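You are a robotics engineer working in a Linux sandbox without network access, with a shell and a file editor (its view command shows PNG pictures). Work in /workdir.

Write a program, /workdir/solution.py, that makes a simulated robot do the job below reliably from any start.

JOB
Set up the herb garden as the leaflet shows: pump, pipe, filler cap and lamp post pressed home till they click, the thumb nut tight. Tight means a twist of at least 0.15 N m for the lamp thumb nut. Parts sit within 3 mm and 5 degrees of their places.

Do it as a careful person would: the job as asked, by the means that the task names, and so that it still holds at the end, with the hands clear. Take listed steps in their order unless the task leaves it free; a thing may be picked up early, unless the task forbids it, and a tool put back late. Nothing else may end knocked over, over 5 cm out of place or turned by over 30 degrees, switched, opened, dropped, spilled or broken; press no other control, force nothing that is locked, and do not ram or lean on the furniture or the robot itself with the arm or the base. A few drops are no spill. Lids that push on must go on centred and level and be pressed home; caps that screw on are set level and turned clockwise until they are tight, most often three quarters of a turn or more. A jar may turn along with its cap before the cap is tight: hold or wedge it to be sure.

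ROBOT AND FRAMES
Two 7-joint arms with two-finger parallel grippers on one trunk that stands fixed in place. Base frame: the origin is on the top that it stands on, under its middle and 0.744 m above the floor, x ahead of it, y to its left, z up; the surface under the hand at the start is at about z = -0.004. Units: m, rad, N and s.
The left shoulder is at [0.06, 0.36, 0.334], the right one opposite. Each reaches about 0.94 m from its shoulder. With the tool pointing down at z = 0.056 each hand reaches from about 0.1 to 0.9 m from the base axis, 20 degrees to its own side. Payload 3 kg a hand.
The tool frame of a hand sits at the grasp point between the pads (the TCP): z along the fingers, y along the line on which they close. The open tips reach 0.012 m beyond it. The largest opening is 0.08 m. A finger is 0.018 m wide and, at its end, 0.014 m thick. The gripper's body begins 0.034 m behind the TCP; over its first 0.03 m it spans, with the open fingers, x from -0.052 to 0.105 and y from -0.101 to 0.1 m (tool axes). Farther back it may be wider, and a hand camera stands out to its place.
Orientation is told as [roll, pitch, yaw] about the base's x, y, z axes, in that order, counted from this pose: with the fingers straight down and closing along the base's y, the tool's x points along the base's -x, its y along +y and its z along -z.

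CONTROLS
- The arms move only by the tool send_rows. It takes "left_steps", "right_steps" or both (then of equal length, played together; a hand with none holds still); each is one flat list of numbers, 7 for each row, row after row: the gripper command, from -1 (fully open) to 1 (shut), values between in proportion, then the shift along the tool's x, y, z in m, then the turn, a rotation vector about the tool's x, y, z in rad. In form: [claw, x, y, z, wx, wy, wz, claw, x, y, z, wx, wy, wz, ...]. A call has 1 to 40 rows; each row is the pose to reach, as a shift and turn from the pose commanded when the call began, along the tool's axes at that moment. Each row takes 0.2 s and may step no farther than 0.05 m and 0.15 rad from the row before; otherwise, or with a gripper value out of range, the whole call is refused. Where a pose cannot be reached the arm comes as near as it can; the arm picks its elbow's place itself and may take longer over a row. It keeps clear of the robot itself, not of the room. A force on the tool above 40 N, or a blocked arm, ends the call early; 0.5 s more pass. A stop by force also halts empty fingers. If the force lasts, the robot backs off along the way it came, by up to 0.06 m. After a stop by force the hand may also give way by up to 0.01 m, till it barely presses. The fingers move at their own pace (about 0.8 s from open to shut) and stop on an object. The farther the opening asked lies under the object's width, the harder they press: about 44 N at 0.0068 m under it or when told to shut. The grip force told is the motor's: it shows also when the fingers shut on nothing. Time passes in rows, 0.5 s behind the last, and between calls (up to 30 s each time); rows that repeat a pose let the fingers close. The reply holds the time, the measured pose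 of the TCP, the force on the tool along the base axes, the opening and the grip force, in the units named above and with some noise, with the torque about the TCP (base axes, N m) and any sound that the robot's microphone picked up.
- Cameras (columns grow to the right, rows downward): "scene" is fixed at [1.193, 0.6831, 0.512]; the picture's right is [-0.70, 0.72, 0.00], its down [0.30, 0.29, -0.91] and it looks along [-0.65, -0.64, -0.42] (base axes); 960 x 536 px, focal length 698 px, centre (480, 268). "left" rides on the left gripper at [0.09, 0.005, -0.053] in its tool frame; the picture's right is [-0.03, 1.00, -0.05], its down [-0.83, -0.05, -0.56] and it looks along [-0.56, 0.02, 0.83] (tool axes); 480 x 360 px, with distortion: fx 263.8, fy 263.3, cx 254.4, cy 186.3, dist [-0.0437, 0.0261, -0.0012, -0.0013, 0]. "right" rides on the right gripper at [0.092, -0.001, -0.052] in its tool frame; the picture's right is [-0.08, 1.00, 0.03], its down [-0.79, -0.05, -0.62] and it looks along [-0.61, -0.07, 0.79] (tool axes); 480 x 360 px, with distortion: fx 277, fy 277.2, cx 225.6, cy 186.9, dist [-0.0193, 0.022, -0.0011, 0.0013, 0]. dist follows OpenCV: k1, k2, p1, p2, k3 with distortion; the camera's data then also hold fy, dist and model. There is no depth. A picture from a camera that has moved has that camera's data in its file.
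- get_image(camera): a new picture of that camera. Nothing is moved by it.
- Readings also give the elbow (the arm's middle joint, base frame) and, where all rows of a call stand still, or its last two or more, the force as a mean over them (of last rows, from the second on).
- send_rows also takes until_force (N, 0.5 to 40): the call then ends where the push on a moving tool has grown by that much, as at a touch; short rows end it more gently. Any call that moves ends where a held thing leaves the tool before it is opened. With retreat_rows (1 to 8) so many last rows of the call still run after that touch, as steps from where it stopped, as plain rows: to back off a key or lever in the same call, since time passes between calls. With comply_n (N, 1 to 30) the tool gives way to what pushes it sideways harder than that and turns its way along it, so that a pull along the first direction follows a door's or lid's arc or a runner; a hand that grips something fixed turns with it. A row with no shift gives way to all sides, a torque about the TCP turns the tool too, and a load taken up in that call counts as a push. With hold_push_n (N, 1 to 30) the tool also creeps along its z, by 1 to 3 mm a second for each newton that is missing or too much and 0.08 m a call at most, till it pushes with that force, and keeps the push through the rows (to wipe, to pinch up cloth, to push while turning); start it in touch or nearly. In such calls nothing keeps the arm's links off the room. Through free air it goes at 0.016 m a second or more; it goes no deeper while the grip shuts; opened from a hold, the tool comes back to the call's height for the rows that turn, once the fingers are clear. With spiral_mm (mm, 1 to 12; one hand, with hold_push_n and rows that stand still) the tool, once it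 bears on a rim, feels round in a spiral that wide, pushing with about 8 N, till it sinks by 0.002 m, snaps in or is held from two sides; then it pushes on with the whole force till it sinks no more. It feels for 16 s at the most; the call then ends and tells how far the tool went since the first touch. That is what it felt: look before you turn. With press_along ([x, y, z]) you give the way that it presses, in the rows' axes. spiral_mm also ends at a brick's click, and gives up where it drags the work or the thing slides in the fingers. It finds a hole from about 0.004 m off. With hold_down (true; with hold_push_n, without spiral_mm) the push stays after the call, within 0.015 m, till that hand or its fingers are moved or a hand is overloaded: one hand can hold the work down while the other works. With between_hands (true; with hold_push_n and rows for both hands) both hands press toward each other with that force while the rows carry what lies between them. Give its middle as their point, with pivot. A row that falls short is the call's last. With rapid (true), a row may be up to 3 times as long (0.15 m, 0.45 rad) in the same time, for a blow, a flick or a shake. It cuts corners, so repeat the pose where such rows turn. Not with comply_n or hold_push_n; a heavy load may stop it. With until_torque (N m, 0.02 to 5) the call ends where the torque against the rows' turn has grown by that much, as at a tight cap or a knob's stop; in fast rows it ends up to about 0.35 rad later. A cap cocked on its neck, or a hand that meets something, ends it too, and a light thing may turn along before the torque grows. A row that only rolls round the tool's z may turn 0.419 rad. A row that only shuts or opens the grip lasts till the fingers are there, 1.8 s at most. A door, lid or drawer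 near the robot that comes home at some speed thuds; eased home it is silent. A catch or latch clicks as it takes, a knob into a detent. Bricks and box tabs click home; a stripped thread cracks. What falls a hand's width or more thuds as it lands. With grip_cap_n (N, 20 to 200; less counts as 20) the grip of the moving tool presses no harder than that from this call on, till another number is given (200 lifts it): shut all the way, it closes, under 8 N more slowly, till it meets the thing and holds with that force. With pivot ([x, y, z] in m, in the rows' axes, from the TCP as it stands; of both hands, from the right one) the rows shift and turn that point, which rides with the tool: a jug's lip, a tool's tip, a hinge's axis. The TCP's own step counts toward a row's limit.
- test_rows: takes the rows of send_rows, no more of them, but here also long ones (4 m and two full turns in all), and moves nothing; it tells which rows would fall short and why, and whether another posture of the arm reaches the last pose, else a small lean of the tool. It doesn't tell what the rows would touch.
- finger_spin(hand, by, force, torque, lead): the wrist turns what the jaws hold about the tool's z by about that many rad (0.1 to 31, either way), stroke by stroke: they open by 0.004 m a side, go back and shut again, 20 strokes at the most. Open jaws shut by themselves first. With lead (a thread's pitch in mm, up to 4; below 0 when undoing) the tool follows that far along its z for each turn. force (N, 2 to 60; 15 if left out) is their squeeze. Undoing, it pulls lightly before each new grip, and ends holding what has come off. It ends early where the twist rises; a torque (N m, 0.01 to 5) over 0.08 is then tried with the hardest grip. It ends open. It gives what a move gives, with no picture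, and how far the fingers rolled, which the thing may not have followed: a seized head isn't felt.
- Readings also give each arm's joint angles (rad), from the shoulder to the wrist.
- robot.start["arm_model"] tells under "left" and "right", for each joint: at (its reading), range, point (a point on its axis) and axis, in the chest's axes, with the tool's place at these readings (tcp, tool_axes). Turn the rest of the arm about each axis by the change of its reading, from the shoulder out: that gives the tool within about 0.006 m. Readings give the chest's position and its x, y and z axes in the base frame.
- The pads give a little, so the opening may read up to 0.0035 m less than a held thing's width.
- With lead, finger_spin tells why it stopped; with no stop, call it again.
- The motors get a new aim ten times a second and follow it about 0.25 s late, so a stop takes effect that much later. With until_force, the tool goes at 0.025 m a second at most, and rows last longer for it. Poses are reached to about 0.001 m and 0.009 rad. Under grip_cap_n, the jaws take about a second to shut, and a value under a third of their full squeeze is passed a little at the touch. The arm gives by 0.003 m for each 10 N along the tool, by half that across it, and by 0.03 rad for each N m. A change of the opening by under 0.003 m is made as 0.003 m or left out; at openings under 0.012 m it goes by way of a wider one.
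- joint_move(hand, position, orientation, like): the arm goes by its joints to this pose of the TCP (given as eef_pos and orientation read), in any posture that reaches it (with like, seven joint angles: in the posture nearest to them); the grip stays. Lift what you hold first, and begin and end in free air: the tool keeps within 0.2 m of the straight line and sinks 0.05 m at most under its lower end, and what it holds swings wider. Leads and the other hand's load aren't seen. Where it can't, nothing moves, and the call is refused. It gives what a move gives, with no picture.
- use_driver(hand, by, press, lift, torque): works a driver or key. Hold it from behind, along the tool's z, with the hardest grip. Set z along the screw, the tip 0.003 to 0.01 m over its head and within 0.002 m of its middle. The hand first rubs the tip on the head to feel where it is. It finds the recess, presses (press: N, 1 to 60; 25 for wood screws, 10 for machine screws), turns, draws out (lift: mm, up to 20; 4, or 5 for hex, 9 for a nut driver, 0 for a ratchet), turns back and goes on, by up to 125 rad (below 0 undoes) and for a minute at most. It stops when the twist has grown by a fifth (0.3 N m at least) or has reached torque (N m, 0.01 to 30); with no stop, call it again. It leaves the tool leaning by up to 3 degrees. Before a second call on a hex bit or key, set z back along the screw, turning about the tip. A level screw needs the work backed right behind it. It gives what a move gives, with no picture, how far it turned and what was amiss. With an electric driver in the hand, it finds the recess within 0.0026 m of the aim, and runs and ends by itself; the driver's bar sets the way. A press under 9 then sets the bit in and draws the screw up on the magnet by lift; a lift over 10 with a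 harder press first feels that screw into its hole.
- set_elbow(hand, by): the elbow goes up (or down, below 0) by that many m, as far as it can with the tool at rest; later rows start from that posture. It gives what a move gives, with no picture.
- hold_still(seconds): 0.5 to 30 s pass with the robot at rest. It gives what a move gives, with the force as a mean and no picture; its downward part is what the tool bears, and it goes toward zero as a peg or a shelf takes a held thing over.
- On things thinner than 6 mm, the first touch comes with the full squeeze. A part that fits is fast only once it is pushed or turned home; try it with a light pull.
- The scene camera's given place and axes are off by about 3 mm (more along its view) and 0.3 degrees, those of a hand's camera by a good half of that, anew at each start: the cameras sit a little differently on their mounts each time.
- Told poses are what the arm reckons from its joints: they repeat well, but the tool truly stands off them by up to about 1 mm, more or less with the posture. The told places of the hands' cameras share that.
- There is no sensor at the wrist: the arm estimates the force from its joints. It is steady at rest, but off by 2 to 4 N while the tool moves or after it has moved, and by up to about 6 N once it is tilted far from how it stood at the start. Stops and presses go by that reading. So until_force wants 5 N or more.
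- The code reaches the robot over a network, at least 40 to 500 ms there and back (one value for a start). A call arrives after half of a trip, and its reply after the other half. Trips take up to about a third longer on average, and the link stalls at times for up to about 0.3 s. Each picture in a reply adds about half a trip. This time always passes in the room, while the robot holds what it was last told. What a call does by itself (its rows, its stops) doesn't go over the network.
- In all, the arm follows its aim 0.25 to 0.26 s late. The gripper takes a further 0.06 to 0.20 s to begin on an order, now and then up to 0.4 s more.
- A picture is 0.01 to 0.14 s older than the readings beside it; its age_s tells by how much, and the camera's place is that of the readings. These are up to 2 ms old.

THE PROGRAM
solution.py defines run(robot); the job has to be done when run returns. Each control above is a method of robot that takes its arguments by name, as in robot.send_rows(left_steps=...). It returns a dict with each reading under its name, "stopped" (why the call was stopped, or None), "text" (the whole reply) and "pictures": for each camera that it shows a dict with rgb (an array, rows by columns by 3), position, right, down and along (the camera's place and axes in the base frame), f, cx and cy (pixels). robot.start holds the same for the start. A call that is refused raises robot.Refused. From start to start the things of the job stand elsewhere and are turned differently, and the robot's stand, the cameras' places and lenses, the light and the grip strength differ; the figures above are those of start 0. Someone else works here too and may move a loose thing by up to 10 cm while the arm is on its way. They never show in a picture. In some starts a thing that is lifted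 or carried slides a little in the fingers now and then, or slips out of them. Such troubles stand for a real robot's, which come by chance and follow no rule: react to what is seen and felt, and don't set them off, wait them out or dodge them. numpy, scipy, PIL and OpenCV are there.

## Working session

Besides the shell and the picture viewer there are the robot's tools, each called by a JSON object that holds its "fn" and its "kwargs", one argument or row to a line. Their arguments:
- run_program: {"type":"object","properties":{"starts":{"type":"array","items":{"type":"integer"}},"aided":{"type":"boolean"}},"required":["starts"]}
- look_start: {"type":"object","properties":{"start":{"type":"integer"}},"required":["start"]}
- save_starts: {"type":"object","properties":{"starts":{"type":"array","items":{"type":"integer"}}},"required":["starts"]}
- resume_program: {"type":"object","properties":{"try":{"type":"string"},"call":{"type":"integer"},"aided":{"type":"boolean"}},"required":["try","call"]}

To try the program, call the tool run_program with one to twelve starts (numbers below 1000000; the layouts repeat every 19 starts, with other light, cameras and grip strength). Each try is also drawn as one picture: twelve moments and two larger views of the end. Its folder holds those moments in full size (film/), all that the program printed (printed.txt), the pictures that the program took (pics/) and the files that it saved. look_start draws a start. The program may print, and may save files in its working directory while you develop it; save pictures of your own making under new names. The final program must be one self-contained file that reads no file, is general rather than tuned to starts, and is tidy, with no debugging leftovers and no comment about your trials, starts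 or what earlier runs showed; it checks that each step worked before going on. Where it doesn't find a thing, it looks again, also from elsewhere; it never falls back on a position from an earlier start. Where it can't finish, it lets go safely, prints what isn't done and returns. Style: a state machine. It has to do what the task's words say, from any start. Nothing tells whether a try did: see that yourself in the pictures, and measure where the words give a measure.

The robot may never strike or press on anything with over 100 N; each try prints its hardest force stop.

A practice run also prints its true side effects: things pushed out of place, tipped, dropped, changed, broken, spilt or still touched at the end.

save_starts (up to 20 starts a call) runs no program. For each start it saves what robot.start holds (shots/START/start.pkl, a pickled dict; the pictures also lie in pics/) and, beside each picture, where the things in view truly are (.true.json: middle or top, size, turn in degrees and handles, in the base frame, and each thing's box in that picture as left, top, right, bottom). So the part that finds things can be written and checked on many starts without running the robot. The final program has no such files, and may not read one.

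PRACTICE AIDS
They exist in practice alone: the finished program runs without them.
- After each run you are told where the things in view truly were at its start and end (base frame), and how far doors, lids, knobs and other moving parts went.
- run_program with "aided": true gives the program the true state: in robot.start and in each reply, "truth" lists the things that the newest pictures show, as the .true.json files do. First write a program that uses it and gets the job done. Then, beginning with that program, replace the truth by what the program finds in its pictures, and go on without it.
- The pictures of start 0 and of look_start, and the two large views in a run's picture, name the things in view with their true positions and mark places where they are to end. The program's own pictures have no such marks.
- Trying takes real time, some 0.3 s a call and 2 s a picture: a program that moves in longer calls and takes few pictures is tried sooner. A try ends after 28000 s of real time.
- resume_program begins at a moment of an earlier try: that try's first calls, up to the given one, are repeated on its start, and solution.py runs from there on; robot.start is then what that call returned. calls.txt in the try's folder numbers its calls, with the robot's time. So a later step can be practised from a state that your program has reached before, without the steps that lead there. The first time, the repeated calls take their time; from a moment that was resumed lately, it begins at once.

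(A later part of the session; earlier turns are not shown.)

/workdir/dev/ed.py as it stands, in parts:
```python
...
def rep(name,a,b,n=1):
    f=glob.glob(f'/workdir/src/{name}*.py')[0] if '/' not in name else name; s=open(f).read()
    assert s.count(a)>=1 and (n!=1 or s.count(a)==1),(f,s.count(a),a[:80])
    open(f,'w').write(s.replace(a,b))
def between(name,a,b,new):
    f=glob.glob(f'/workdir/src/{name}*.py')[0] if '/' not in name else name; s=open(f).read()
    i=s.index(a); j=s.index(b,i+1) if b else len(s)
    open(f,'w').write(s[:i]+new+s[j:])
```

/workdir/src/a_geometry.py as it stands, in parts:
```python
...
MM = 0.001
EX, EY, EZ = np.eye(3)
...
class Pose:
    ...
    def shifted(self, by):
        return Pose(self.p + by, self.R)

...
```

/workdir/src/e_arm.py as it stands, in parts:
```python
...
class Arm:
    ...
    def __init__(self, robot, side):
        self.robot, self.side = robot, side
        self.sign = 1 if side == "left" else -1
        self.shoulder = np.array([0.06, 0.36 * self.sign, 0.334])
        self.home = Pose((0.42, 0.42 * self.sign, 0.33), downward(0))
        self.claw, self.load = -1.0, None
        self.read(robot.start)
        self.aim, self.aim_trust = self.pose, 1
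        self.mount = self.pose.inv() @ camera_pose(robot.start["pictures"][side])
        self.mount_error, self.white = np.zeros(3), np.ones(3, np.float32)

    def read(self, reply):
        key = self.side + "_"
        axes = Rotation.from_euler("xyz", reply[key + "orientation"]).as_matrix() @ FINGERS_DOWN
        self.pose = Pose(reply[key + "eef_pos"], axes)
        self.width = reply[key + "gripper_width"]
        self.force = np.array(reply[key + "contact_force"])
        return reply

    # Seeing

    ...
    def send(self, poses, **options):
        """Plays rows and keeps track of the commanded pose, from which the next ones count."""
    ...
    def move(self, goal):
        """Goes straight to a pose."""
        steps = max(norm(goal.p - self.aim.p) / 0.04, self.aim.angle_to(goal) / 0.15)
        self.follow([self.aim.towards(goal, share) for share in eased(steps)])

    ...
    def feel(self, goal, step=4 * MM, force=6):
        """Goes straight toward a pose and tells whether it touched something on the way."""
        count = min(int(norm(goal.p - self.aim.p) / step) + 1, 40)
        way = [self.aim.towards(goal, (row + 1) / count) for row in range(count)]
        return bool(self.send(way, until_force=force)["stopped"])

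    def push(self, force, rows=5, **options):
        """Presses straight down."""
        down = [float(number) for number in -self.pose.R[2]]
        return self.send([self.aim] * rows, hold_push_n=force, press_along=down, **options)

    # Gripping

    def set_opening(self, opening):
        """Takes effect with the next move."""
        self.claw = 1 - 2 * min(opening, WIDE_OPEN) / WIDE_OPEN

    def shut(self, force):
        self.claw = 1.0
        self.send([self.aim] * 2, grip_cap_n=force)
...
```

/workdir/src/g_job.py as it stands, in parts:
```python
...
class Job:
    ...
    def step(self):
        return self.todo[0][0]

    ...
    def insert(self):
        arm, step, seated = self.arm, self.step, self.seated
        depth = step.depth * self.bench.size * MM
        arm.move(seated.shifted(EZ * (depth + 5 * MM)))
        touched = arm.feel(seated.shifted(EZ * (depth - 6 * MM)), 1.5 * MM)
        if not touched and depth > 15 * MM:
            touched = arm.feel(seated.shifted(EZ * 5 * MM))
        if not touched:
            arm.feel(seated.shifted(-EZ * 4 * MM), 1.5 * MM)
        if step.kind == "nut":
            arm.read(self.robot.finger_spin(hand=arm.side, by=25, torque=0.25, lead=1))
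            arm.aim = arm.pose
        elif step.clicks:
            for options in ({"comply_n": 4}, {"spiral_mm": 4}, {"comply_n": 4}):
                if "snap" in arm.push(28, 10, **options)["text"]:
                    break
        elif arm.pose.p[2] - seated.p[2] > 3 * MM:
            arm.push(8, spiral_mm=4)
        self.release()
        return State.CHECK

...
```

```bash
cd /workdir && cat src/c_vision.py src/d_bench.py
```

```text
# --------------------------------------------------------------------------
# Pictures and model fitting
# --------------------------------------------------------------------------

class View:
    """A picture with its camera, its colour gradients and the things that block it."""

    def __init__(self, picture):
        self.rgb = np.ascontiguousarray(picture["rgb"], np.uint8)
        self.pose = camera_pose(picture)
        self.focal = np.array([picture["f"], picture.get("fy", picture["f"])], float)
        self.centre = np.array([picture["cx"], picture["cy"]], float)
        self.dist = np.array(picture.get("dist", np.zeros(5)), float)
        self.tool, self.blockers = None, []
        self.white = np.ones(3, np.float32)
        self._colours = {}
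        smooth = cv2.GaussianBlur(self.rgb.astype(np.float32), (0, 0), 0.7)
        self.gx = cv2.Scharr(smooth, cv2.CV_32F, 1, 0) / 32
        self.gy = cv2.Scharr(smooth, cv2.CV_32F, 0, 1) / 32

    def project(self, points):
        local = self.pose.into(points)
        depth = np.maximum(local[..., 2], 1e-3)
        x, y = np.clip(local[..., 0] / depth, -2, 2), np.clip(local[..., 1] / depth, -2, 2)
        k1, k2, p1, p2, k3 = self.dist
        r2 = x * x + y * y
        radial = 1 + np.minimum(r2, 2) * (k1 + np.minimum(r2, 2) * (k2 + np.minimum(r2, 2) * k3))
        u = x * radial + 2 * p1 * x * y + p2 * (r2 + 2 * x * x)
        v = y * radial + p1 * (r2 + 2 * y * y) + 2 * p2 * x * y
        return np.stack([u, v], -1) * self.focal + self.centre

    def inside(self, pixels, border=3):
        rows, columns = self.rgb.shape[:2]
        return ((pixels >= border) & (pixels <= (columns - 1 - border, rows - 1 - border))).all(-1)

    def sees(self, points, owner=None, others=()):
        """Which points are in the picture and not behind something."""
        seen = self.inside(self.project(points))
        eye = self.pose.p
        for thing in ([owner] if owner else []) + self.blockers + list(others):
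            if not seen.any():
                break
            seen[seen] = ~thing.hides(eye, points[seen], -0.3 if thing is owner else 0.8)
        return seen

    def unblocked(self):
        """A mask of the pixels that the hand and its load leave free."""
        mask = np.zeros(self.rgb.shape[:2], np.float32)
        mask[4:-4, 4:-4] = 1
        for blocker in self.blockers:
            for u, v in self.project(blocker.skin()):
                cv2.circle(mask, (int(u), int(v)), 11, 0, -1)
        return mask

    def edges_of(self, thing, others=()):
        """The thing's visible edge samples: model points, pixels and unit normals."""
        local, tangents = thing.shape.outline(thing.into(self.pose.p))
        seen = self.sees(thing.out(local), thing, others)
        local, tangents = local[seen], tangents[seen]
        pixels = self.project(thing.out(local))
        along = unit(self.project(thing.out(local + 0.1 * tangents)) - pixels)
        return local, pixels, np.c_[-along[:, 1], along[:, 0]]

    def edge_profile(self, pixels, normals, offsets):
        """Strength of the edges that run square to the normals, at offsets along them."""
        where = pixels[:, None] + offsets[None, :, None] * normals[:, None]
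        gx, gy = sample(self.gx, where), sample(self.gy, where)
        nx, ny = normals[:, None, :1], normals[:, None, 1:]
        across = ((gx * nx + gy * ny) ** 2).mean(-1)
        along = ((gy * nx - gx * ny) ** 2).mean(-1)
        return np.sqrt(across), ramp(across / (across + along + 1e-6), 0.75, 0.93)

    def match_edges(self, pixels, normals, reach):
        """The offset of the best edge along each normal, and the trust in it."""
        step = 0.5
        offsets = np.arange(-reach - step, reach + 1.1 * step, step)
        strength, aligned = self.edge_profile(pixels, normals, offsets)
        before, here, after = strength[:, :-2], strength[:, 1:-1], strength[:, 2:]
        merit = ((here >= before) & (here > after)) * aligned[:, 1:-1] * here / (here + 14.0)
        best = (merit * np.exp(-0.5 * (offsets[1:-1] / reach) ** 2)).argmax(1)
        at = np.arange(len(pixels)), best
        bend = np.minimum(before[at] - 2 * here[at] + after[at], -1e-6)
        fine = np.clip(0.5 * (before[at] - after[at]) / bend, -0.5, 0.5)
        return offsets[1:-1][best] + step * fine, merit[at] * (here[at] > 1.5)

    def colour(self, name):
        """How well each pixel fits a named colour, from 0 to 1."""
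        if name not in self._colours:
            rgb = cv2.GaussianBlur(self.rgb, (0, 0), 1.0).astype(np.float32) / (255 * self.white)
            hue, saturation, value = cv2.split(cv2.cvtColor(rgb, cv2.COLOR_RGB2HSV))
            (centre, spread), (s0, s1), (v0, v1) = COLOURS[name]
            fit = ramp(np.abs(wrap(hue - centre, 360)), spread + 12, spread)
            fit *= ramp(saturation, s0 - 0.1, s0) * ramp(saturation, s1 + 0.12, s1)
            fit *= ramp(value, v0 - 0.12, v0) * ramp(value, v1 + 0.12, v1)
            self._colours[name] = fit.astype(np.float32)
        return self._colours[name]


def camera_pose(picture):
    u, _, vt = np.linalg.svd(np.array([picture["right"], picture["down"], picture["along"]]).T)
    return Pose(picture["position"], u @ vt)


def sample(image, where):
    return cv2.remap(image, where.astype(np.float32), None, cv2.INTER_LINEAR,
                     borderMode=cv2.BORDER_REPLICATE)


def fit(thing, views, spread, reach=6 * MM, others=(), frame=None):
    """Moves a thing till its edges lie on those in the views.

    spread: how far it may be off along and about the axes of frame, and in size.
    """
    frame = frame or Pose(thing.middle)
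    stiffness = 1 / np.maximum(np.array(spread, float), 1e-7) ** 2
    state, moved = np.zeros(7), thing
    for stage in range(7):
        rows, gaps, trusts, widths = [], [], [], []
        for view in views:
            local, pixels, normals = view.edges_of(moved, others)
            if len(local) < 4:
                continue
            points = moved.out(local)
            width = max(2.0, reach * 0.62 ** stage * view.focal[0] / norm(points.mean(0) - view.pose.p))
            gap, trust = view.match_edges(pixels, normals, width)
            slope = np.stack([((view.project(points + 1e-5 * axis) - pixels) * normals).sum(1)
                              for axis in frame.R.T], 1) * 1e5
            arm = frame.into(points) - state[:3]
            stretch = (slope * ((points - moved.pose.p) @ frame.R)).sum(1)
            rows.append(np.c_[slope, np.cross(arm, slope), stretch])
            gaps.append(gap)
            trusts.append(trust)
            widths.append(np.full(len(gap), width))
        if not rows:
            break
        rows, gaps, trusts, widths = map(np.concatenate, (rows, gaps, trusts, widths))
        step = np.zeros(7)
        for tightness in (1.5, 3, 4):
            weight = trusts / (1 + (tightness * (gaps - rows @ step) / widths) ** 2)
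            step = np.linalg.solve(rows.T @ (rows * weight[:, None]) + np.diag(stiffness),
                                   rows.T @ (weight * gaps) - stiffness * state)
        state += step
        moved = thing.at(thing.pose.turned(rot(frame.R @ state[3:6]), frame.p)
                         .shifted(frame.R @ state[:3]))
        moved.size = thing.size * (1 + state[6])
    moved.score = evidence(moved, views, others)
    return moved


def evidence(thing, views, others=()):
    """How well the views bear out a thing's edges and colours, from 0 to 1."""
    edges, weights, colours = [[0.0]], [[6.0]], []
    for view in views:
        local, pixels, normals = view.edges_of(thing, others)
        if len(pixels):
            gap, trust = view.match_edges(pixels, normals, 2.0)
            edges.append(ramp(trust, 0.05, 0.35) * np.exp(-0.5 * (gap / 1.1) ** 2))
            weights.append(1 + 3 * (local[:, 2] > thing.shape.tip))
        for name, local in thing.shape.spots:
            spots = thing.out(local)
            spots = spots[view.sees(spots, thing, others)]
            if len(spots):
                colours.append(sample(view.colour(name), view.project(spots)[None])[0])
    colour = np.concatenate(colours).mean() if colours else 0.5
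    edge = np.average(np.concatenate(edges), weights=np.concatenate(weights))
    return float(edge * ramp(colour, 0.05, 0.7))


def resting(kind, rest, size, x, y, ground, yaw):
    """A thing on the ground with its middle over x, y."""
    thing = Thing(kind, Pose(R=rot(EZ * yaw) @ rest), size)
    return thing.at(thing.pose.shifted((x, y, ground) - np.r_[thing.middle[:2], thing.foot]))


class Plan:
    """The views merged into maps of level slices, in which resting parts are searched."""

    CELL = 1.5 * MM
    SLICE = 4 * MM

    def __init__(self, views, low, high):
        self.views, self.low = views, np.array(low, float)
        self.cells = tuple(8 * fft.next_fast_len(int(n / 8) + 1)
                           for n in (np.array(high) - self.low) / self.CELL)
        self._spectra = {}
        self._masks = [view.unblocked() for view in views]

    def _slice(self, feature, level):
        """The mean over the views of a colour's fit, or of the edges' doubled direction."""
        nx, ny = self.cells
        xs, ys = (self.low[i] + (np.arange(-1, n // 8 + 1) * 8 + 3.5) * self.CELL
                  for i, n in enumerate(self.cells))
        grid = np.stack(np.meshgrid(xs, ys, [level * self.SLICE], indexing="ij"), -1)[:, :, 0]
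        total, count = np.zeros((nx, ny), np.complex64), np.full((nx, ny), 0.4, np.float32)
        for view, mask in zip(self.views, self._masks):
            where = cv2.resize(view.project(grid).astype(np.float32), None, fx=8, fy=8)[8:-8, 8:-8]
            valid = sample(mask, where)
            j, i, w, h = cv2.boundingRect((valid > 0).astype(np.uint8))
            if min(w, h) < 4:
                continue
            window = np.s_[i:i + h, j:j + w]
            if feature == "edge":
                image = cv2.GaussianBlur(sample(view.rgb, where[window]).astype(np.float32), (0, 0), 1.0)
                gx, gy = cv2.Scharr(image, -1, 0, 1) / 32, cv2.Scharr(image, -1, 1, 0) / 32
                mean = np.full((1, 3), 1 / 3, np.float32)
                xx, yy, xy = (cv2.transform(a, mean) for a in (gx * gx, gy * gy, gx * gy))
                value = (xx - yy + 2j * xy) / (xx + yy + 25)
            else:
                value = sample(view.colour(feature), where[window])
            total[window] += value * valid[window]
            count[window] += valid[window]
        return total / count

    def _spectrum(self, feature, level, stride):
        key = feature, level, stride
        if key not in self._spectra:
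            nx, ny = self.cells
            field = self._slice(feature, level).reshape(nx // stride, stride, ny // stride, stride)
            self._spectra[key] = fft.fft2(field.mean((1, 3)))
        return self._spectra[key]

    def _response(self, marks, turn, stride):
        """The mean of the maps under weighted marks, for every place of the turned pattern."""
        shape = tuple(n // stride for n in self.cells)
        total, count = 0, 0
        for feature, points, weights in marks:
            cells = np.round((points @ turn.T)[:, :2] / (self.CELL * stride)).astype(int) % shape
            levels = np.round(points[:, 2] / self.SLICE).astype(int)
            for level in np.unique(levels):
                here = levels == level
                if here.mean() < 0.15:
                    continue
                pattern = np.zeros(shape, np.complex64)
                np.add.at(pattern, tuple(cells[here].T), weights[here])
                total = total + self._spectrum(feature, level, stride) * fft.fft2(pattern).conj()
                count += here.sum()
        return np.maximum(fft.ifft2(total).real / count, 0) if count else np.ones(shape)

    def search(self, kind, rest, size, ground, wanted):
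        """The likeliest places of a part that rests in the given way."""
        model = resting(kind, rest, size, 0, 0, ground, 0)
        eye = model.into([0, 0, 0.45])
        local, tangents = model.shape.outline(eye)
        tangents = tangents @ model.pose.R.T
        keep = ~model.shape.hides(eye, local, -0.1) & (np.abs(tangents[:, 2]) < 0.6)
        points, tangents = model.out(local[keep]), tangents[keep]
        normals = -np.exp(2j * np.arctan2(tangents[:, 1], tangents[:, 0]))
        spots = [(name, model.out(p[~model.shape.hides(eye, p, -0.1)])) for name, p in model.shape.spots]
        spots = [(name, p, np.ones(len(p))) for name, p in spots if len(p)]
        radius = np.hypot(points[:, 0], points[:, 1]).max()
        stride = 2 if radius > 0.06 else 1
        period = SYMMETRY.get(kind, 0) if abs(rest[2, 2]) > 0.9 else 2 * math.pi
        steps = max(1, int(period * radius / (3.5 * MM * stride)))
        best, best_yaw = 0, 0
        for yaw in np.arange(steps) * period / steps:
            turn = rot(EZ * yaw)
            score = self._response([("edge", points, normals * np.exp(2j * yaw))], turn, stride)
            score *= self._response(spots, turn, stride) ** 2
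            best_yaw = np.where(score > best, yaw, best_yaw)
            best = np.maximum(score, best)
        self._spectra = {key: value for key, value in self._spectra.items() if key[0] == "edge"}
        best = np.ascontiguousarray(best, np.float32)
        found = []
        for _ in range(wanted):
            i, j = np.unravel_index(best.argmax(), best.shape)
            x, y = self.low + (np.array([i, j]) * stride + (stride - 1) / 2) * self.CELL
            thing = model.at(Pose((x, y, 0), rot(EZ * best_yaw[i, j])) @ model.pose)
            thing.score = float(best[i, j])
            found.append(thing)
            cv2.circle(best, (int(j), int(i)), 8, 0, -1)
        return found


# --------------------------------------------------------------------------
# The bench: where everything is
# --------------------------------------------------------------------------

KIT = {"tank": 1, "leaflet": 1, "deck": 1, "lamp": 1, "post": 1, "pump": 1, "pipe": 1,
       "pot": 4, "plug": 4, "dome": 4, "cap": 1, "gauge": 1, "nut": 1, "stand": 1}
WORK_AREA = (0.12, -0.72), (0.92, 0.70)
TRAY_FLOOR, TRAY_RIM = 4 * MM, 10 * MM


def believed(kind, score):
    """The glossy pipe has weak edges, but nothing else has its colour."""
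    return score > (0.22 if kind == "pipe" else 0.36)


def overlap(a, b):
    """Whether two things claim the same room."""
    if {a.kind, b.kind} == {"gauge", "stand"}:
        return False
    for one, other in ((a, b), (b, a)):
        core = 0.7 * one.skin()[::len(one.shape.skin) // 40 + 1] + 0.3 * one.middle
        local = other.into(core)
        inside = [(local @ normals.T < offsets + 2).all(1) for normals, offsets in other.shape.solids]
        if np.any(inside, 0).mean() > 0.2:
            return True
    return False


class Bench:
    """The kit's size, the table's height, the trays and all things found so far."""

    def __init__(self):
        self.size, self.table = None, None
        self.things = []
        self.rims, self.tray_spots = np.zeros((0, 3)), np.zeros((0, 2))

    def all(self, kind, fitted=None):
        return [t for t in self.things if t.kind == kind and fitted in (None, t.fitted)]

    def missing(self):
        sure = collections.Counter(t.kind for t in self.things if not t.doubted)
        return collections.Counter(KIT) - sure

    def besides(self, thing):
        return [t for t in self.things if t is not thing and not t.doubted]

    def measure(self, plan):
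        """Takes the kit's size from the deck and the table's height from the tank."""
        def best(kind, sizes, spread):
            guesses = [thing for size in sizes for ground in (-0.014, -0.004, 0.006)
                       for thing in plan.search(kind, UPRIGHT, size, ground, 1)]
            guesses.sort(key=lambda thing: -thing.score)
            fits = [fit(thing, plan.views, [.01, .01, .01, 0, 0, .1, spread]) for thing in guesses[:4]]
            return max(fits, key=lambda thing: thing.score)

        deck = best("deck", (0.91, 0.955, 1.0, 1.045, 1.09), 0.03)
        tank = best("tank", [deck.size], 0)
        if min(deck.score, tank.score) > 0.5:
            self.size, self.table = deck.size, tank.pose.p[2]
            self.things = [tank, deck]

    def settle(self, thing, views, others, height=2 * MM):
        """Fits a thing that rests somewhere; one that lies may also slope."""
        lean = 0.02 if thing.pose.tilt > 0.05 else 0
        reach = 15 * MM if thing.kind == "leaflet" else 5 * MM
        return fit(thing, views, [.01, .01, height, lean, lean, .1, 0], reach, others)

    def likeliest_rest(self, thing, views, others):
        """Tries the other ways and heights in which a thing could rest on the same spot."""
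        def best(guesses):
            return max([thing] + [self.settle(guess, views, others) for guess in guesses],
                       key=lambda guess: guess.score)

        if thing.kind in RESTS:
            x, y = thing.middle[:2]
            level = thing.pose.R[:, 0 if abs(thing.pose.R[2, 2]) > 0.7 else 2]
            yaws = math.atan2(level[1], level[0]) + np.arange(4) * math.pi / 2
            thing = best(resting(thing.kind, rest, self.size, x, y, thing.foot, yaw)
                         for rest in RESTS[thing.kind]
                         for yaw in (yaws if thing.kind == "pump" else yaws[1::2]))
        if thing.score < 0.6:
            thing = best(thing.at(thing.pose.shifted(EZ * (self.table + level - thing.foot)))
                         for level in (0, TRAY_FLOOR, TRAY_RIM))
        return thing

    def doubt(self, views):
        """Marks the loose things that these views should show but do not."""
        for thing in self.things:
            if thing.fitted or thing.kind == "leaflet":
                continue
            others = self.besides(thing)
            probe = thing.skin()[::len(thing.shape.skin) // 30 + 1]
            showing = [view for view in views if view.sees(probe, None, others).mean() > 0.7]
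            if showing:
                thing.doubted = not (believed(thing.kind, evidence(thing, showing, others))
                                     or believed(thing.kind, self.settle(thing, showing, others).score))

    def search(self, plan):
        """Looks for what is missing; each find takes the place of a doubted thing."""
        known, finds = self.besides(None), []
        for kind, count in self.missing().items():
            size = 1.0 if kind == "leaflet" else self.size
            ground = self.table + (0 if kind in ("leaflet", "tank") else TRAY_FLOOR / 2)
            for rest in RESTS.get(kind, [UPRIGHT]):
                for guess in plan.search(kind, rest, size, ground, KIT[kind] + 2):
                    if guess.score > 0.05 and not any(overlap(guess, thing) for thing in known):
                        finds.append(self.settle(guess, plan.views, known))
        for find in sorted(finds, key=lambda thing: -thing.score):
            known = self.besides(None)
            if not self.missing()[find.kind] or any(overlap(find, thing) for thing in known):
                continue
            find = self.likeliest_rest(find, plan.views, known)
            if believed(find.kind, find.score):
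                stale = [thing for thing in self.all(find.kind) if thing.doubted]
                if stale:
                    thing = min(stale, key=lambda t: norm(t.middle - find.middle))
                    self.move(thing, find.pose)
                else:
                    self.things.append(find)

    def move(self, thing, pose):
        """Notes a thing's new pose; the tank carries the fitted parts along."""
        change = pose @ thing.pose.inv()
        for rider in self.things:
            if rider.fitted and thing.kind == "tank":
                rider.pose = change @ rider.pose
        thing.pose, thing.doubted = pose, False

    def trace_trays(self, views):
        """Finds the trays' rims and floors where grey meets the table's warm colour."""
        cell = 2 * MM
        xs, ys = (np.arange(low, high, cell) for low, high in zip(*WORK_AREA))
        grid = np.stack(np.meshgrid(xs, ys, [self.table + TRAY_RIM], indexing="ij"), -1)[:, :, 0]
        votes = np.zeros(grid.shape[:2], np.float32)
        for view in views:
            red, _, blue = cv2.split(view.rgb.astype(np.float32) / view.white)
            vote = 1 - 2 * ramp((red - blue) / (red + blue + 20), 0.03, 0.13)
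            for thing in self.things:
                hull = cv2.convexHull(view.project(thing.skin()).astype(np.int32))
                cv2.fillConvexPoly(vote, hull, 0)
                cv2.polylines(vote, [hull], True, 0, 7)
            votes += sample(vote * view.unblocked(), view.project(grid))
        grey, wood = (cv2.morphologyEx((sign * votes > 0.5).astype(np.uint8), cv2.MORPH_OPEN, np.ones((2, 2)))
                      for sign in (1, -1))
        to_wood, to_edge = (cell * cv2.distanceTransform(mask, cv2.DIST_L2, 3) for mask in (1 - wood, grey))
        self.rims = grid[(grey > 0) & (to_wood < 7 * MM)]
        central = np.abs(grid[..., :2] - (0.53, 0)) < (0.2, 0.5)
        inner = ((to_wood > 35 * MM) & (to_edge > 4 * MM) & central.all(-1))[::6, ::6]
        self.tray_spots = grid[::6, ::6][inner][:, :2]

    def free_spots(self, nearest):
        """The roomiest spots on the trays, given a search tree of the obstacles."""
        chosen = []
        for spot in self.tray_spots[np.argsort(-nearest.query(self.tray_spots)[0])]:
            if len(chosen) < 10 and all(norm(spot - other) > 0.04 for other in chosen):
                chosen.append(spot)
        return chosen

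    def obstacles(self, without=None):
        """The highest points of everything on the bench, a few mm apart."""
        points = np.vstack([t.skin() for t in self.things if t is not without] + [self.rims])
        points = points[np.argsort(-points[:, 2])]
        _, highest = np.unique(np.round(points[:, :2] / (3 * MM)) @ (1, 1e4), return_index=True)
        return points[highest]
```

```bash
cd /workdir && cat dev/hooks.py dev/build.sh dev/log.sh dev/ed.py; ls dev runs/010_start3 runs/010_start3/st; tail -5 runs/010_start3/calls.txt
```

```text
# ======================= development hooks (not in the final file) =======================
import sys as _sys, types as _types, pickle as _pickle, os as _os, time as _time, json as _json, traceback as _tb
_G=globals()
class _P(_pickle.Pickler):
    def persistent_id(s,o):
        if isinstance(o,_Robot): return ('robot',)
        if isinstance(o,Shape):
            for k,v in SHAPES.items():
                if v is o: return ('shape',k)
        if isinstance(o,Step): return ('step',o.kind)
        if isinstance(o,State): return ('state',o.value)
        if isinstance(o,type) and _G.get(o.__name__) is o: return ('cls',o.__name__)
class _U(_pickle.Unpickler):
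    def persistent_load(s,i):
        return {'robot':lambda:s.robot,'shape':lambda:SHAPES[i[1]],'step':lambda:[t for t in STEPS if t.kind==i[1]][0],'state':lambda:State(i[1]),'cls':lambda:_G[i[1]]}[i[0]]()
_L=[None]
def _log(*a):
    if _L[0]: print(*a,file=_L[0],flush=True)
def _f(v,k=1,d=1): return '('+','.join(f'{x*k:.{d}f}' for x in v)+')'
class _Robot:
    def __init__(s,r): s._r=r; s.start=r.start; s.Refused=r.Refused; s.n=0; s.clock=r.start.get('clock',0); s.truth=None
    def __getattr__(s,name):
        fn=getattr(s._r,name)
        def call(**kw):
            s.n+=1; r=fn(**kw); s.clock=r.get('clock',s.clock); s.truth=r.get('truth',s.truth)
            if name=='get_image': _log(f'  {s.n} look',kw['camera']); return r
            side=kw.get('hand') or ('left' if 'left_steps' in kw else 'right')
            opt={k:v for k,v in kw.items() if not k.endswith('steps') and k not in('rapid','press_along','hand')}
            extra=[l for l in r['text'].split('\n') if not l.startswith(('clock','left_','right_','chest','left joints','right joints','truth'))]
            if name=='test_rows':
                if 'every row' not in r['text']: _log(f'  {s.n} test',r['text'][:160])
                return r
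            _log(f"  {s.n} t{s.clock:.0f} {side[0].upper()}{'' if name=='send_rows' else name} n{len(kw.get(side+'_steps',[]))//7} {opt or ''} p{_f(r[side+'_eef_pos'],1e3)} F{_f(r[side+'_contact_force'],1,0)} w{r[side+'_gripper_width']*1e3:.1f} g{r[side+'_grip_force']:.0f}",*(['>>']+extra if extra else []))
            return r
        return call
def _overlay(thing,views,others,name):
    ims=[]
    for v in views[-2:]:
        im=cv2.resize(v.rgb,None,fx=2,fy=2,interpolation=cv2.INTER_CUBIC)
        for q in v.edges_of(thing,others)[1]: cv2.circle(im,tuple(np.round(((q+.5)*2-.5)*4).astype(int).tolist()),4,(255,0,255),-1,cv2.LINE_AA,2)
        cv2.putText(im,f'{name} {thing.score:.2f}',(5,25),0,.8,(0,255,0),2); ims.append(im)
    cv2.imwrite(f'ov/{name}.jpg',ims[-1][...,::-1])
def _hook(robot):
    fit0=fit
    def fit_(thing,views,spread,reach=6*MM,others=(),frame=None):
        r=fit0(thing,views,spread,reach,others,frame)
        st=[f.name for f in _tb.extract_stack()]
        if not {'search','measure','calibrate','doubt','likeliest_rest'}&set(st):
            fr=frame or Pose(thing.middle); ch=r.pose@thing.pose.inv()
            _log(f'    fit {st[-2]} {thing.kind} s{r.score:.2f} d{_f((ch.out(fr.p)-fr.p)@fr.R,1e3)} a{_f(rotvec(ch.R)@fr.R,57.3)} -> p{_f(r.pose.p,1e3)} tilt{r.pose.tilt*57.3:.1f}')
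            _overlay(r,views,others,f'{robot.n:04d}_{thing.kind}'+('b' if reach>7*MM else ''))
        return r
    _G['fit']=fit_
def run(robot):
    robot=_Robot(robot); _L[0]=open('log.txt','w'); _os.makedirs('ov',exist_ok=True); _os.makedirs('st',exist_ok=True); _hook(robot)
    cfg=_json.load(open('/workdir/dev/cfg.json'))
    if robot.clock>0:
        u=_U(open(cfg['resume'],'rb')); u.robot=robot; job=u.load(); robot.n=int(_os.path.basename(cfg['resume'])[:4])
        near=lambda st,p:min(st.places,key=lambda q:norm(np.subtract(p,q)[:2]))
        job.todo=[(st,near(st,p)) for st,p in job.todo]
        if job.place is not None: job.place=near(job.step,job.place)
    else: job=Job(robot)
    t0=_time.time()
    for s in State:
        if hasattr(job,s.value):
            def wrap_(s=s,fn=getattr(Job,s.value)):
                def go(job):
                    kind=job.step.kind if job.todo else '-'
                    if s is State.CHOOSE and kind==cfg.get('stop'): return State.END
                    if s is State.RECOVER and cfg.get('halt'): return State.END
                    _P(open(f'st/{robot.n:04d}_{s.value}_{kind}.pkl','wb')).dump(job)
                    _log(f'{s.value.upper()} {kind} call {robot.n} t{robot.clock:.0f} wall{_time.time()-t0:.0f}')
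                    if s is State.GRASP:
                        c=job.choice; tool=job.part.pose@c.grip.pose; _log(f'    choice {c.arm.side} cost{c.cost:.1f} {c.use.value} w{c.grip.width*1e3:.1f} open{c.opening*1e3:.0f} gc{c.grip.cost:.1f} tool{_f(tool.p,1e3)} polar{_f(c.arm.polar(tool),1,2)}')
                    if s is State.INSERT: _log(f'    seated{_f(job.seated.p,1e3)} polar{_f(job.arm.polar(job.seated),1,2)} seat{_f(job.seat(job.place).p,1e3)}')
                    try: nxt=fn(job)
                    except (Trouble,robot.Refused) as e: _log('!! TROUBLE',e); raise
                    if s is State.SURVEY: _log(f'    size {job.bench.size:.3f} table {job.bench.table*1e3:.1f} missing {dict(job.bench.missing())}',*[_f(a.mount_error,1e3) for a in job.arms])
                    return nxt
                return go
            setattr(Job,s.value,wrap_())
    job.run()
    _P(open(f'st/{robot.n:04d}_end.pkl','wb')).dump(job)
#!/bin/bash
# usage: dev/build.sh '{"stop":"pot","halt":1,"resume":"..."}'  |  dev/build.sh final
cd /workdir
if [ "$1" = final ]; then cat src/*.py > solution.py; else echo "${1:-{\}}" > dev/cfg.json; cat src/*.py dev/hooks.py > solution.py; fi
python3 -c "import solution" && wc -l solution.py; rm -rf __pycache__
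#!/bin/bash
# dev/log.sh RUN from-regex [to-regex]
awk -v a="$2" -v b="${3:-ZZZZ}" '$0~a{on=1} on&&$0~b{exit} on' /workdir/runs/$1/log.txt | grep -v ' look ' | sed -e 's/; the commanded pose.*//' -e 's/the force on the tool changed by as much as was asked/touch/' -e "s/'//g" -e 's/ (\(left\|right\) hand)//' -e 's/the \(left\|right\) tool went since the first touch/went/' -e 's/-0\.0\([,)]\)/0\1/g' -e 's/\([(,]\)0\.0\([,)]\)/\10\2/g' -e 's/\([(,]\)0\.0\([,)]\)/\10\2/g' -e 's/ tilt0.0//' -e 's/measure_//' -e 's/until_force/uf/'
import glob
def rep(name,a,b,n=1):
    f=glob.glob(f'/workdir/src/{name}*.py')[0] if '/' not in name else name; s=open(f).read()
    assert s.count(a)>=1 and (n!=1 or s.count(a)==1),(f,s.count(a),a[:80])
    open(f,'w').write(s.replace(a,b))
def between(name,a,b,new):
    f=glob.glob(f'/workdir/src/{name}*.py')[0] if '/' not in name else name; s=open(f).read()
    i=s.index(a); j=s.index(b,i+1) if b else len(s)
    open(f,'w').write(s[:i]+new+s[j:])
dev:
base.py
build.sh
cfg.json
crops.py
det.py
det2.py
e1.py
e2.py
e3.py
e4.py
ed.py
env.py
fingerfit.py
hooks.py
log.sh
mont.py
ortho.py
shapefit.py
surv.py

runs/010_start3:
calls.txt
film
film.png
log.txt
ov
pics
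printed.txt
solution.py
st

runs/010_start3/st:
0000_survey_pump.pkl
0022_approach_pump.pkl
0022_choose_pump.pkl
0029_grasp_pump.pkl
0034_carry_pump.pkl
0038_insert_pump.pkl
0044_end.pkl
40 82.3 s send_rows
41 84.1 s send_rows
42 86.7 s send_rows
43 88.4 s send_rows
44 89.9 s send_rows
```

```bash
cd /workdir && tail -8 runs/010_start3/log.txt; cat runs/010_start3/printed.txt; grep -n "hold_push" -A3 runs/008_start3/log.txt runs/009_start3/log.txt | cut -c1-330
```

```text
    seated(377.7,-80.1,57.7) polar(-0.95,0.54,0.06,0.00,-0.00,-1.24) seat(377.1,-80.2,4.0)
  39 t80 L n3  p(377.8,-80.2,72.0) F(-0,0,2) w8.2 g25
  40 t82 L n8 {'until_force': 6} p(377.6,-80.1,61.3) F(-1,-1,1) w8.2 g25
  41 t84 L n6 {'until_force': 6} p(377.8,-80.4,58.3) F(0,0,2) w8.2 g25 >> stopped in row 6 (left hand): the force on the tool changed by as much as was asked; the commanded pose now lies on the row's line, as far along as the tool got
  42 t87 L n10 {'hold_push_n': 28, 'comply_n': 4} p(377.4,-80.1,56.2) F(-3,4,28) w8.2 g25 >> heard: snap
  43 t88 L n2  p(377.3,-80.0,56.2) F(-0,1,3) w17.2 g0
  44 t90 L n4  p(375.1,-77.4,94.3) F(0,-0,0) w17.2 g0
!! TROUBLE the left hand fell short: out of reach
insert: the left hand fell short: out of reach
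runs/008_start3/log.txt:53:  40 t82 L n5 {'hold_push_n': 28, 'spiral_mm': 4} p(378.2,-80.0,56.3) F(-0,0,1) w8.2 g25 >> the left tool went since the first touch: [0.0011, 0.001, -0.0052] heard: snap stopped in row 5 (left hand): it sank and bears again, or is held from two sides; the commanded pose is now the measured one
runs/008_start3/log.txt-54-  41 t83 L n2  p(378.2,-80.0,56.3) F(0,0,1) w17.2 g0
runs/008_start3/log.txt-55-  42 t84 L n4  p(378.0,-79.6,106.4) F(2,1,0) w17.2 g0
runs/008_start3/log.txt-56-CHECK pump call 42 t84 wall98
--
runs/008_start3/log.txt:103:  72 t131 R n5 {'hold_push_n': 28, 'spiral_mm': 4} p(378.8,-81.1,81.9) F(-0,-2,1) w10.7 g25 >> the right tool went since the first touch: [-0.0004, -0.0008, -0.0092] heard: snap stopped in row 5 (right hand): it sank and bears again, or is held from two sides; the commanded pose is now the measured on
runs/008_start3/log.txt-104-  73 t132 R n2  p(378.8,-81.1,81.8) F(1,-1,-0) w19.7 g0
runs/008_start3/log.txt-105-  74 t134 R n4  p(378.3,-80.6,132.2) F(-1,-1,0) w19.7 g0
runs/008_start3/log.txt-106-CHECK pipe call 74 t134 wall159
--
runs/009_start3/log.txt:56:  41 t92 L n5 {'hold_push_n': 28, 'spiral_mm': 4} p(375.5,-80.8,58.4) F(0,1,5) w8.2 g25 >> the left tool went since the first touch: [-0.002, -0.0006, 0.001] stopped in row 5 (left hand): it sank and bears again, or is held from two sides; the commanded pose is now the measured one
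runs/009_start3/log.txt-57-  42 t94 L n2  p(375.6,-80.8,58.4) F(1,1,2) w17.2 g0
runs/009_start3/log.txt-58-  43 t96 L n4  p(375.2,-80.2,106.8) F(0,-0,0) w17.2 g0
runs/009_start3/log.txt-59-CHECK pump call 43 t96 wall121
--
runs/009_start3/log.txt:108:  73 t142 R n5 {'hold_push_n': 28, 'spiral_mm': 4} p(377.2,-81.0,84.0) F(1,-1,2) w10.6 g25 >> the right tool went since the first touch: [-0.0006, -0.0001, -0.0089] heard: snap stopped in row 5 (right hand): it sank and bears again, or is held from two sides; the commanded pose is now the measured one
runs/009_start3/log.txt-109-  74 t144 R n2  p(377.3,-81.0,83.9) F(1,-1,2) w19.6 g0
runs/009_start3/log.txt-110-  75 t146 R n4  p(376.6,-81.4,133.5) F(-0,-1,-1) w19.6 g0
runs/009_start3/log.txt-111-CHECK pipe call 75 t146 wall190
```

```bash
cd /workdir && cat > solution.py <<'E'
import numpy as np
def run(robot):
    def show(tag,r):
        extra=[l for l in r['text'].split('\n') if not l.startswith(('clock','left_','right_','chest','left joints','right joints','truth'))]
        print(tag,round(r['clock'],1),np.round(np.array(r['left_eef_pos'])*1e3,1),np.round(r['left_orientation'],3),np.round(r['left_contact_force'],0),np.round(r['left_torque'],2),round(r['left_gripper_width']*1e3,1),extra)
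    show('start',robot.start)
    show('still',robot.hold_still(seconds=1))
    show('zero',robot.send_rows(left_steps=[1,0,0,0,0,0,0]*2))
    show('tiny',robot.send_rows(left_steps=[1,0,0,-0.0002,0,0,0]*2))
    show('open',robot.send_rows(left_steps=[0.55,0,0,0,0,0,0]*2))
    show('tiny',robot.send_rows(left_steps=[0.55,0,0,-0.0002,0,0,0]*2))
    show('up20',robot.send_rows(left_steps=[0.55,0,0,-0.02,0,0,0]*2))
    show('still',robot.hold_still(seconds=1))
E
```

```text
(no output)
```

{"fn": "resume_program", "kwargs": {
  "try": "010_start3",
  "call": 42,
  "aided": true
}}

```text
start 3: the program ran to its end; ended at 96 s after 7 calls; force stops 0; side effects: the hand isn't clear of hg pump; picture: runs/011_start3/film.png
truly, at the start (base frame, m): herb garden tank middle [0.383, -0.024, 0.034], turned 100.0 degrees; planting deck middle [0.462, -0.432, 0.013], turned 6.0 degrees; net pot middle [0.614, -0.163, 0.023], turned -139.0 degrees; seed plug middle [0.667, 0.175, 0.028]; sprouting dome middle [0.626, -0.025, 0.017], turned 169.0 degrees; net pot middle [0.527, -0.328, 0.023], turned 53.0 degrees; seed plug middle [0.516, -0.279, 0.028]; sprouting dome middle [0.345, -0.328, 0.017], turned 125.0 degrees; net pot middle [0.61, -0.33, 0.023], turned -32.0 degrees; seed plug middle [0.445, -0.274, 0.028]; sprouting dome middle [0.427, -0.321, 0.017], turned -80.0 degrees; net pot middle [0.607, 0.035, 0.023], turned 104.0 degrees; seed plug middle [0.31, -0.195, 0.024]; sprouting dome middle [0.627, -0.088, 0.017], turned -109.0 degrees; water gauge middle [0.546, -0.254, 0.035], turned -18.0 degrees; grow lamp middle [0.501, 0.322, 0.009], turned 178.0 degrees
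truly, at the end (base frame, m): herb garden tank middle [0.383, -0.024, 0.034], turned 100.0 degrees; planting deck middle [0.462, -0.432, 0.013], turned 6.0 degrees; net pot middle [0.614, -0.163, 0.023], turned -139.0 degrees; seed plug middle [0.667, 0.175, 0.028]; sprouting dome middle [0.626, -0.025, 0.017], turned 169.0 degrees; net pot middle [0.527, -0.328, 0.023], turned 53.0 degrees; seed plug middle [0.516, -0.279, 0.028]; sprouting dome middle [0.345, -0.328, 0.017], turned 125.0 degrees; net pot middle [0.61, -0.33, 0.023], turned -32.0 degrees; seed plug middle [0.445, -0.274, 0.028]; sprouting dome middle [0.427, -0.321, 0.017], turned -80.0 degrees; net pot middle [0.607, 0.035, 0.023], turned 104.0 degrees; seed plug middle [0.31, -0.195, 0.024]; sprouting dome middle [0.627, -0.088, 0.017], turned -109.0 degrees; water gauge middle [0.546, -0.254, 0.035], turned -18.0 degrees; grow lamp middle [0.501, 0.322, 0.009], turned 178.0 degrees
start 86.7 [377.2 -80.2  56.3] [ 2.000e-03  2.000e-03 -2.978e+00] [-3.  4. 28.] [0.05 0.21 0.3 ] 8.2 ['heard: snap']
still 88.4 [377.2 -80.2  56.3] [ 2.000e-03  2.000e-03 -2.978e+00] [-2.  3. 28.] [0.04 0.2  0.31] 8.2 []
zero 89.5 [377.2 -80.2  56.3] [ 2.000e-03  2.000e-03 -2.978e+00] [-2.  3. 28.] [0.05 0.22 0.3 ] 8.2 []
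tiny 90.5 [377.2 -80.2  56.3] [ 2.000e-03  2.000e-03 -2.978e+00] [-2.  3. 28.] [0.05 0.21 0.31] 8.2 []
open 92.2 [377.1 -80.1  56.3] [-2.000e-03  0.000e+00 -2.979e+00] [0. 1. 2.] [-0.23  0.12  0.34] 18.2 []
tiny 93.3 [377.  -80.2  56.3] [ 0.000e+00  2.000e-03 -2.979e+00] [-1.  2. 25.] [0.02 0.24 0.36] 18.2 []
up20 94.3 [375.4 -77.7  64.8] [-2.000e-03  0.000e+00 -2.979e+00] [0. 0. 1.] [-0.11 -0.01  0.11] 18.2 []
still 96.0 [375.5 -77.8  64.9] [-2.000e-03  0.000e+00 -2.979e+00] [0. 0. 1.] [-0.12  0.01  0.1 ] 18.2 []
```

```bash
cd /workdir && cat > solution.py <<'E'
import numpy as np
def run(robot):
    def show(tag,r):
        extra=[l for l in r['text'].split('\n') if not l.startswith(('clock','left_','right_','chest','left joints','right joints','truth'))]
        print(tag,round(r['clock'],1),np.round(np.array(r['left_eef_pos'])*1e3,1),np.round(r['left_orientation'],3),np.round(r['left_contact_force'],0),np.round(r['left_torque'],2),round(r['left_gripper_width']*1e3,1),extra)
        return r
    r=show('start',robot.start)
    print([k for k in r])
    try:
        r=show('jm',robot.joint_move(hand='left',position=r['left_eef_pos'],orientation=r['left_orientation'],like=r.get('left_joint angles')))
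    except robot.Refused as e: print('refused',e)
    show('tiny',robot.send_rows(left_steps=[1,0,0,-0.0002,0,0,0]*2))
    show('press',robot.send_rows(left_steps=sum([[1,0,0,0.001*k,0,0,0] for k in range(1,20)],[]),until_force=30))
    show('tiny',robot.send_rows(left_steps=[1,0,0,-0.0002,0,0,0]*2))
    show('pull',robot.send_rows(left_steps=sum([[1,0,0,-0.0004*k,0,0,0] for k in range(1,5)],[])))
    show('back',robot.send_rows(left_steps=sum([[1,0,0,0.0004*k,0,0,0] for k in range(1,5)],[])))
    show('open',robot.send_rows(left_steps=[0.55,0,0,0,0,0,0]*2))
    show('up20',robot.send_rows(left_steps=[0.55,0,0,-0.02,0,0,0]*2))
E
```

```text
(no output)
```

{"fn": "resume_program", "kwargs": {
  "try": "010_start3",
  "call": 42
}}

```text
start 3: the program ran to its end; ended at 98 s after 8 calls; force stops 0; side effects: the hand isn't clear of hg pump; picture: runs/012_start3/film.png
truly, at the start (base frame, m): herb garden tank middle [0.383, -0.024, 0.034], turned 100.0 degrees; planting deck middle [0.462, -0.432, 0.013], turned 6.0 degrees; net pot middle [0.614, -0.163, 0.023], turned -139.0 degrees; seed plug middle [0.667, 0.175, 0.028]; sprouting dome middle [0.626, -0.025, 0.017], turned 169.0 degrees; net pot middle [0.527, -0.328, 0.023], turned 53.0 degrees; seed plug middle [0.516, -0.279, 0.028]; sprouting dome middle [0.345, -0.328, 0.017], turned 125.0 degrees; net pot middle [0.61, -0.33, 0.023], turned -32.0 degrees; seed plug middle [0.445, -0.274, 0.028]; sprouting dome middle [0.427, -0.321, 0.017], turned -80.0 degrees; net pot middle [0.607, 0.035, 0.023], turned 104.0 degrees; seed plug middle [0.31, -0.195, 0.024]; sprouting dome middle [0.627, -0.088, 0.017], turned -109.0 degrees; water gauge middle [0.546, -0.254, 0.035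], turned -18.0 degrees; grow lamp middle [0.501, 0.322, 0.009], turned 178.0 degrees
truly, at the end (base frame, m): herb garden tank middle [0.383, -0.024, 0.034], turned 100.0 degrees; planting deck middle [0.462, -0.432, 0.013], turned 6.0 degrees; net pot middle [0.614, -0.163, 0.023], turned -139.0 degrees; seed plug middle [0.667, 0.175, 0.028]; sprouting dome middle [0.626, -0.025, 0.017], turned 169.0 degrees; net pot middle [0.527, -0.328, 0.023], turned 53.0 degrees; seed plug middle [0.516, -0.279, 0.028]; sprouting dome middle [0.345, -0.328, 0.017], turned 125.0 degrees; net pot middle [0.61, -0.33, 0.023], turned -32.0 degrees; seed plug middle [0.445, -0.274, 0.028]; sprouting dome middle [0.427, -0.321, 0.017], turned -80.0 degrees; net pot middle [0.607, 0.035, 0.023], turned 104.0 degrees; seed plug middle [0.31, -0.195, 0.024]; sprouting dome middle [0.627, -0.088, 0.017], turned -109.0 degrees; water gauge middle [0.546, -0.254, 0.035], turned -18.0 degrees; grow lamp middle [0.501, 0.322, 0.009], turned 178.0 degrees
start 86.7 [377.2 -80.2  56.3] [ 2.000e-03  2.000e-03 -2.978e+00] [-3.  4. 28.] [0.05 0.21 0.3 ] 8.2 ['heard: snap']
['stopped', 'text', 'clock', 'left_eef_pos', 'left_orientation', 'left_contact_force', 'left_mean force', 'left_torque', 'left_gripper_width', 'left_grip_force', 'left_joint angles', 'left_elbow', 'right_eef_pos', 'right_orientation', 'right_contact_force', 'right_mean force', 'right_torque', 'right_gripper_width', 'right_grip_force', 'right_joint angles', 'right_elbow', "left joints allow a turn about the tool's z of", 'chest position', 'chest axes', 'heard', 'pictures', 'arm_model']
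jm 87.6 [377.2 -80.2  56.3] [ 0.     0.    -2.978] [-0.  0.  3.] [-0.16  0.04  0.32] 8.2 []
tiny 88.7 [377.2 -80.2  56.3] [ 0.     0.    -2.978] [ 0. -0. -0.] [-0.19  0.04  0.33] 8.2 []
press 92.0 [376.8 -80.2  56.3] [-2.000e-03  0.000e+00 -2.979e+00] [-2.  2.  3.] [-0.07  0.02  0.22] 8.2 ["stopped in row 13 (left hand): the force on the tool changed by as much as was asked; the commanded pose now lies on the row's line, as far along as the tool got"]
tiny 93.0 [376.8 -80.1  56.3] [-2.000e-03  0.000e+00 -2.979e+00] [-2.  2.  3.] [-0.06  0.05  0.21] 8.2 []
pull 94.5 [376.8 -80.1  56.3] [ 0.     0.    -2.979] [ 0. -0. -3.] [-0.11  0.01  0.22] 8.2 []
back 96.0 [376.8 -80.1  56.3] [-2.000e-03  0.000e+00 -2.979e+00] [-1.  2.  2.] [-0.07  0.03  0.23] 8.2 []
open 97.3 [376.8 -80.2  56.3] [-2.000e-03  0.000e+00 -2.979e+00] [0. 1. 2.] [-0.15  0.07  0.25] 18.1 []
up20 98.3 [376.4 -80.1  76.5] [ 0.     0.    -2.979] [ 0.  0. -0.] [-0.01 -0.13  0.04] 18.1 []
```

```bash
cd /workdir
cat > tmp/p.py <<'E'
import sys; sys.path.insert(0,'dev')
from ed import *
rep('e','''        self.claw, self.load = -1.0, None
''','''        self.claw, self.load, self.sounds = -1.0, None, ""
''')
rep('e','''        self.force = np.array(reply[key + "contact_force"])
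''','''        self.force = np.array(reply[key + "contact_force"])
        self.sounds += str(reply.get("heard") or "")
        self.reading = reply
''')
between('e','    def push(self','    # Gripping','''    def press(self, force):
        """Pushes straight down with a force, and eases off again."""
        self.feel(self.pose.shifted(-EZ * (force / 2 + 10) * MM), 1 * MM, force)

    def spiral(self, force):
        """Feels round for the seat while pushing down."""
        down = [float(number) for number in -self.pose.R[2]]
        self.send([self.aim] * 5, hold_push_n=force, spiral_mm=4, press_along=down)
        self.relax()

    def relax(self):
        """Makes the measured pose the commanded one."""
        place, turn, joints = (self.reading[f"{self.side}_{key}"] for key in ("eef_pos", "orientation", "joint angles"))
        self.aim, self.aim_trust = self.pose, 4
        self.read(self.robot.joint_move(hand=self.side, position=place, orientation=turn, like=joints))

''')
rep('g','''            arm.aim = arm.pose
        elif step.clicks:
            for options in ({"comply_n": 4}, {"spiral_mm": 4}, {"comply_n": 4}):
                if "snap" in arm.push(28, 10, **options)["text"]:
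                    break
        elif arm.pose.p[2] - seated.p[2] > 3 * MM:
            arm.push(8, spiral_mm=4)
''','''            arm.relax()
        elif step.clicks:
            arm.press(30)
            if "snap" not in arm.sounds:
                arm.spiral(28)
        elif arm.pose.p[2] - seated.p[2] > 3 * MM:
            arm.spiral(8)
''')
rep('g','''        arm.move(seated.shifted(EZ * (depth + 5 * MM)))
''','''        arm.move(seated.shifted(EZ * (depth + 5 * MM)))
        arm.sounds = ""
''')
rep('dev/hooks.py','''        near=lambda''','''        for a in job.arms: a.sounds=''; a.read(robot.start)
        near=lambda''')
E
python3 tmp/p.py && dev/build.sh '{"halt":1,"stop":"dome","resume":"/workdir/runs/010_start3/st/0038_insert_pump.pkl"}'
```

```text
1663 solution.py
```

{"fn": "resume_program", "kwargs": {
  "try": "010_start3",
  "call": 38,
  "aided": true
}}

```text
start 3: the program ran to its end; ended at 189 s after 70 calls; force stops 0; side effects: hg pot1 is still touched; picture: runs/013_start3/film.png
truly, at the start (base frame, m): herb garden tank middle [0.383, -0.024, 0.034], turned 100.0 degrees; planting deck middle [0.462, -0.432, 0.013], turned 6.0 degrees; net pot middle [0.614, -0.163, 0.023], turned -139.0 degrees; seed plug middle [0.667, 0.175, 0.028]; sprouting dome middle [0.626, -0.025, 0.017], turned 169.0 degrees; net pot middle [0.527, -0.328, 0.023], turned 53.0 degrees; seed plug middle [0.516, -0.279, 0.028]; sprouting dome middle [0.345, -0.328, 0.017], turned 125.0 degrees; net pot middle [0.61, -0.33, 0.023], turned -32.0 degrees; seed plug middle [0.445, -0.274, 0.028]; sprouting dome middle [0.427, -0.321, 0.017], turned -80.0 degrees; net pot middle [0.607, 0.035, 0.023], turned 104.0 degrees; seed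 plug middle [0.31, -0.195, 0.024]; sprouting dome middle [0.627, -0.088, 0.017], turned -109.0 degrees; water gauge middle [0.546, -0.254, 0.035], turned -18.0 degrees; grow lamp middle [0.501, 0.322, 0.009], turned 178.0 degrees
truly, at the end (base frame, m): herb garden tank middle [0.383, -0.024, 0.034], turned 100.0 degrees; planting deck middle [0.397, -0.022, 0.078], turned 99.0 degrees; net pot middle [0.614, -0.163, 0.023], turned -139.0 degrees; seed plug middle [0.667, 0.175, 0.028]; sprouting dome middle [0.626, -0.025, 0.017], turned 169.0 degrees; net pot middle [0.526, -0.328, 0.023], turned 55.0 degrees; seed plug middle [0.516, -0.279, 0.028]; sprouting dome middle [0.345, -0.328, 0.017], turned 125.0 degrees; net pot middle [0.61, -0.33, 0.023], turned -32.0 degrees; seed plug middle [0.445, -0.274, 0.028]; sprouting dome middle [0.427, -0.321, 0.017], turned -80.0 degrees; net pot middle [0.607, 0.035, 0.023], turned 104.0 degrees; seed plug middle [0.31, -0.195, 0.024]; sprouting dome middle [0.627, -0.088, 0.017], turned -109.0 degrees; water gauge middle [0.546, -0.254, 0.035], turned -18.0 degrees; grow lamp middle [0.501, 0.322, 0.009], turned 178.0 degrees
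grasp: the fingers did not close on the pot
```

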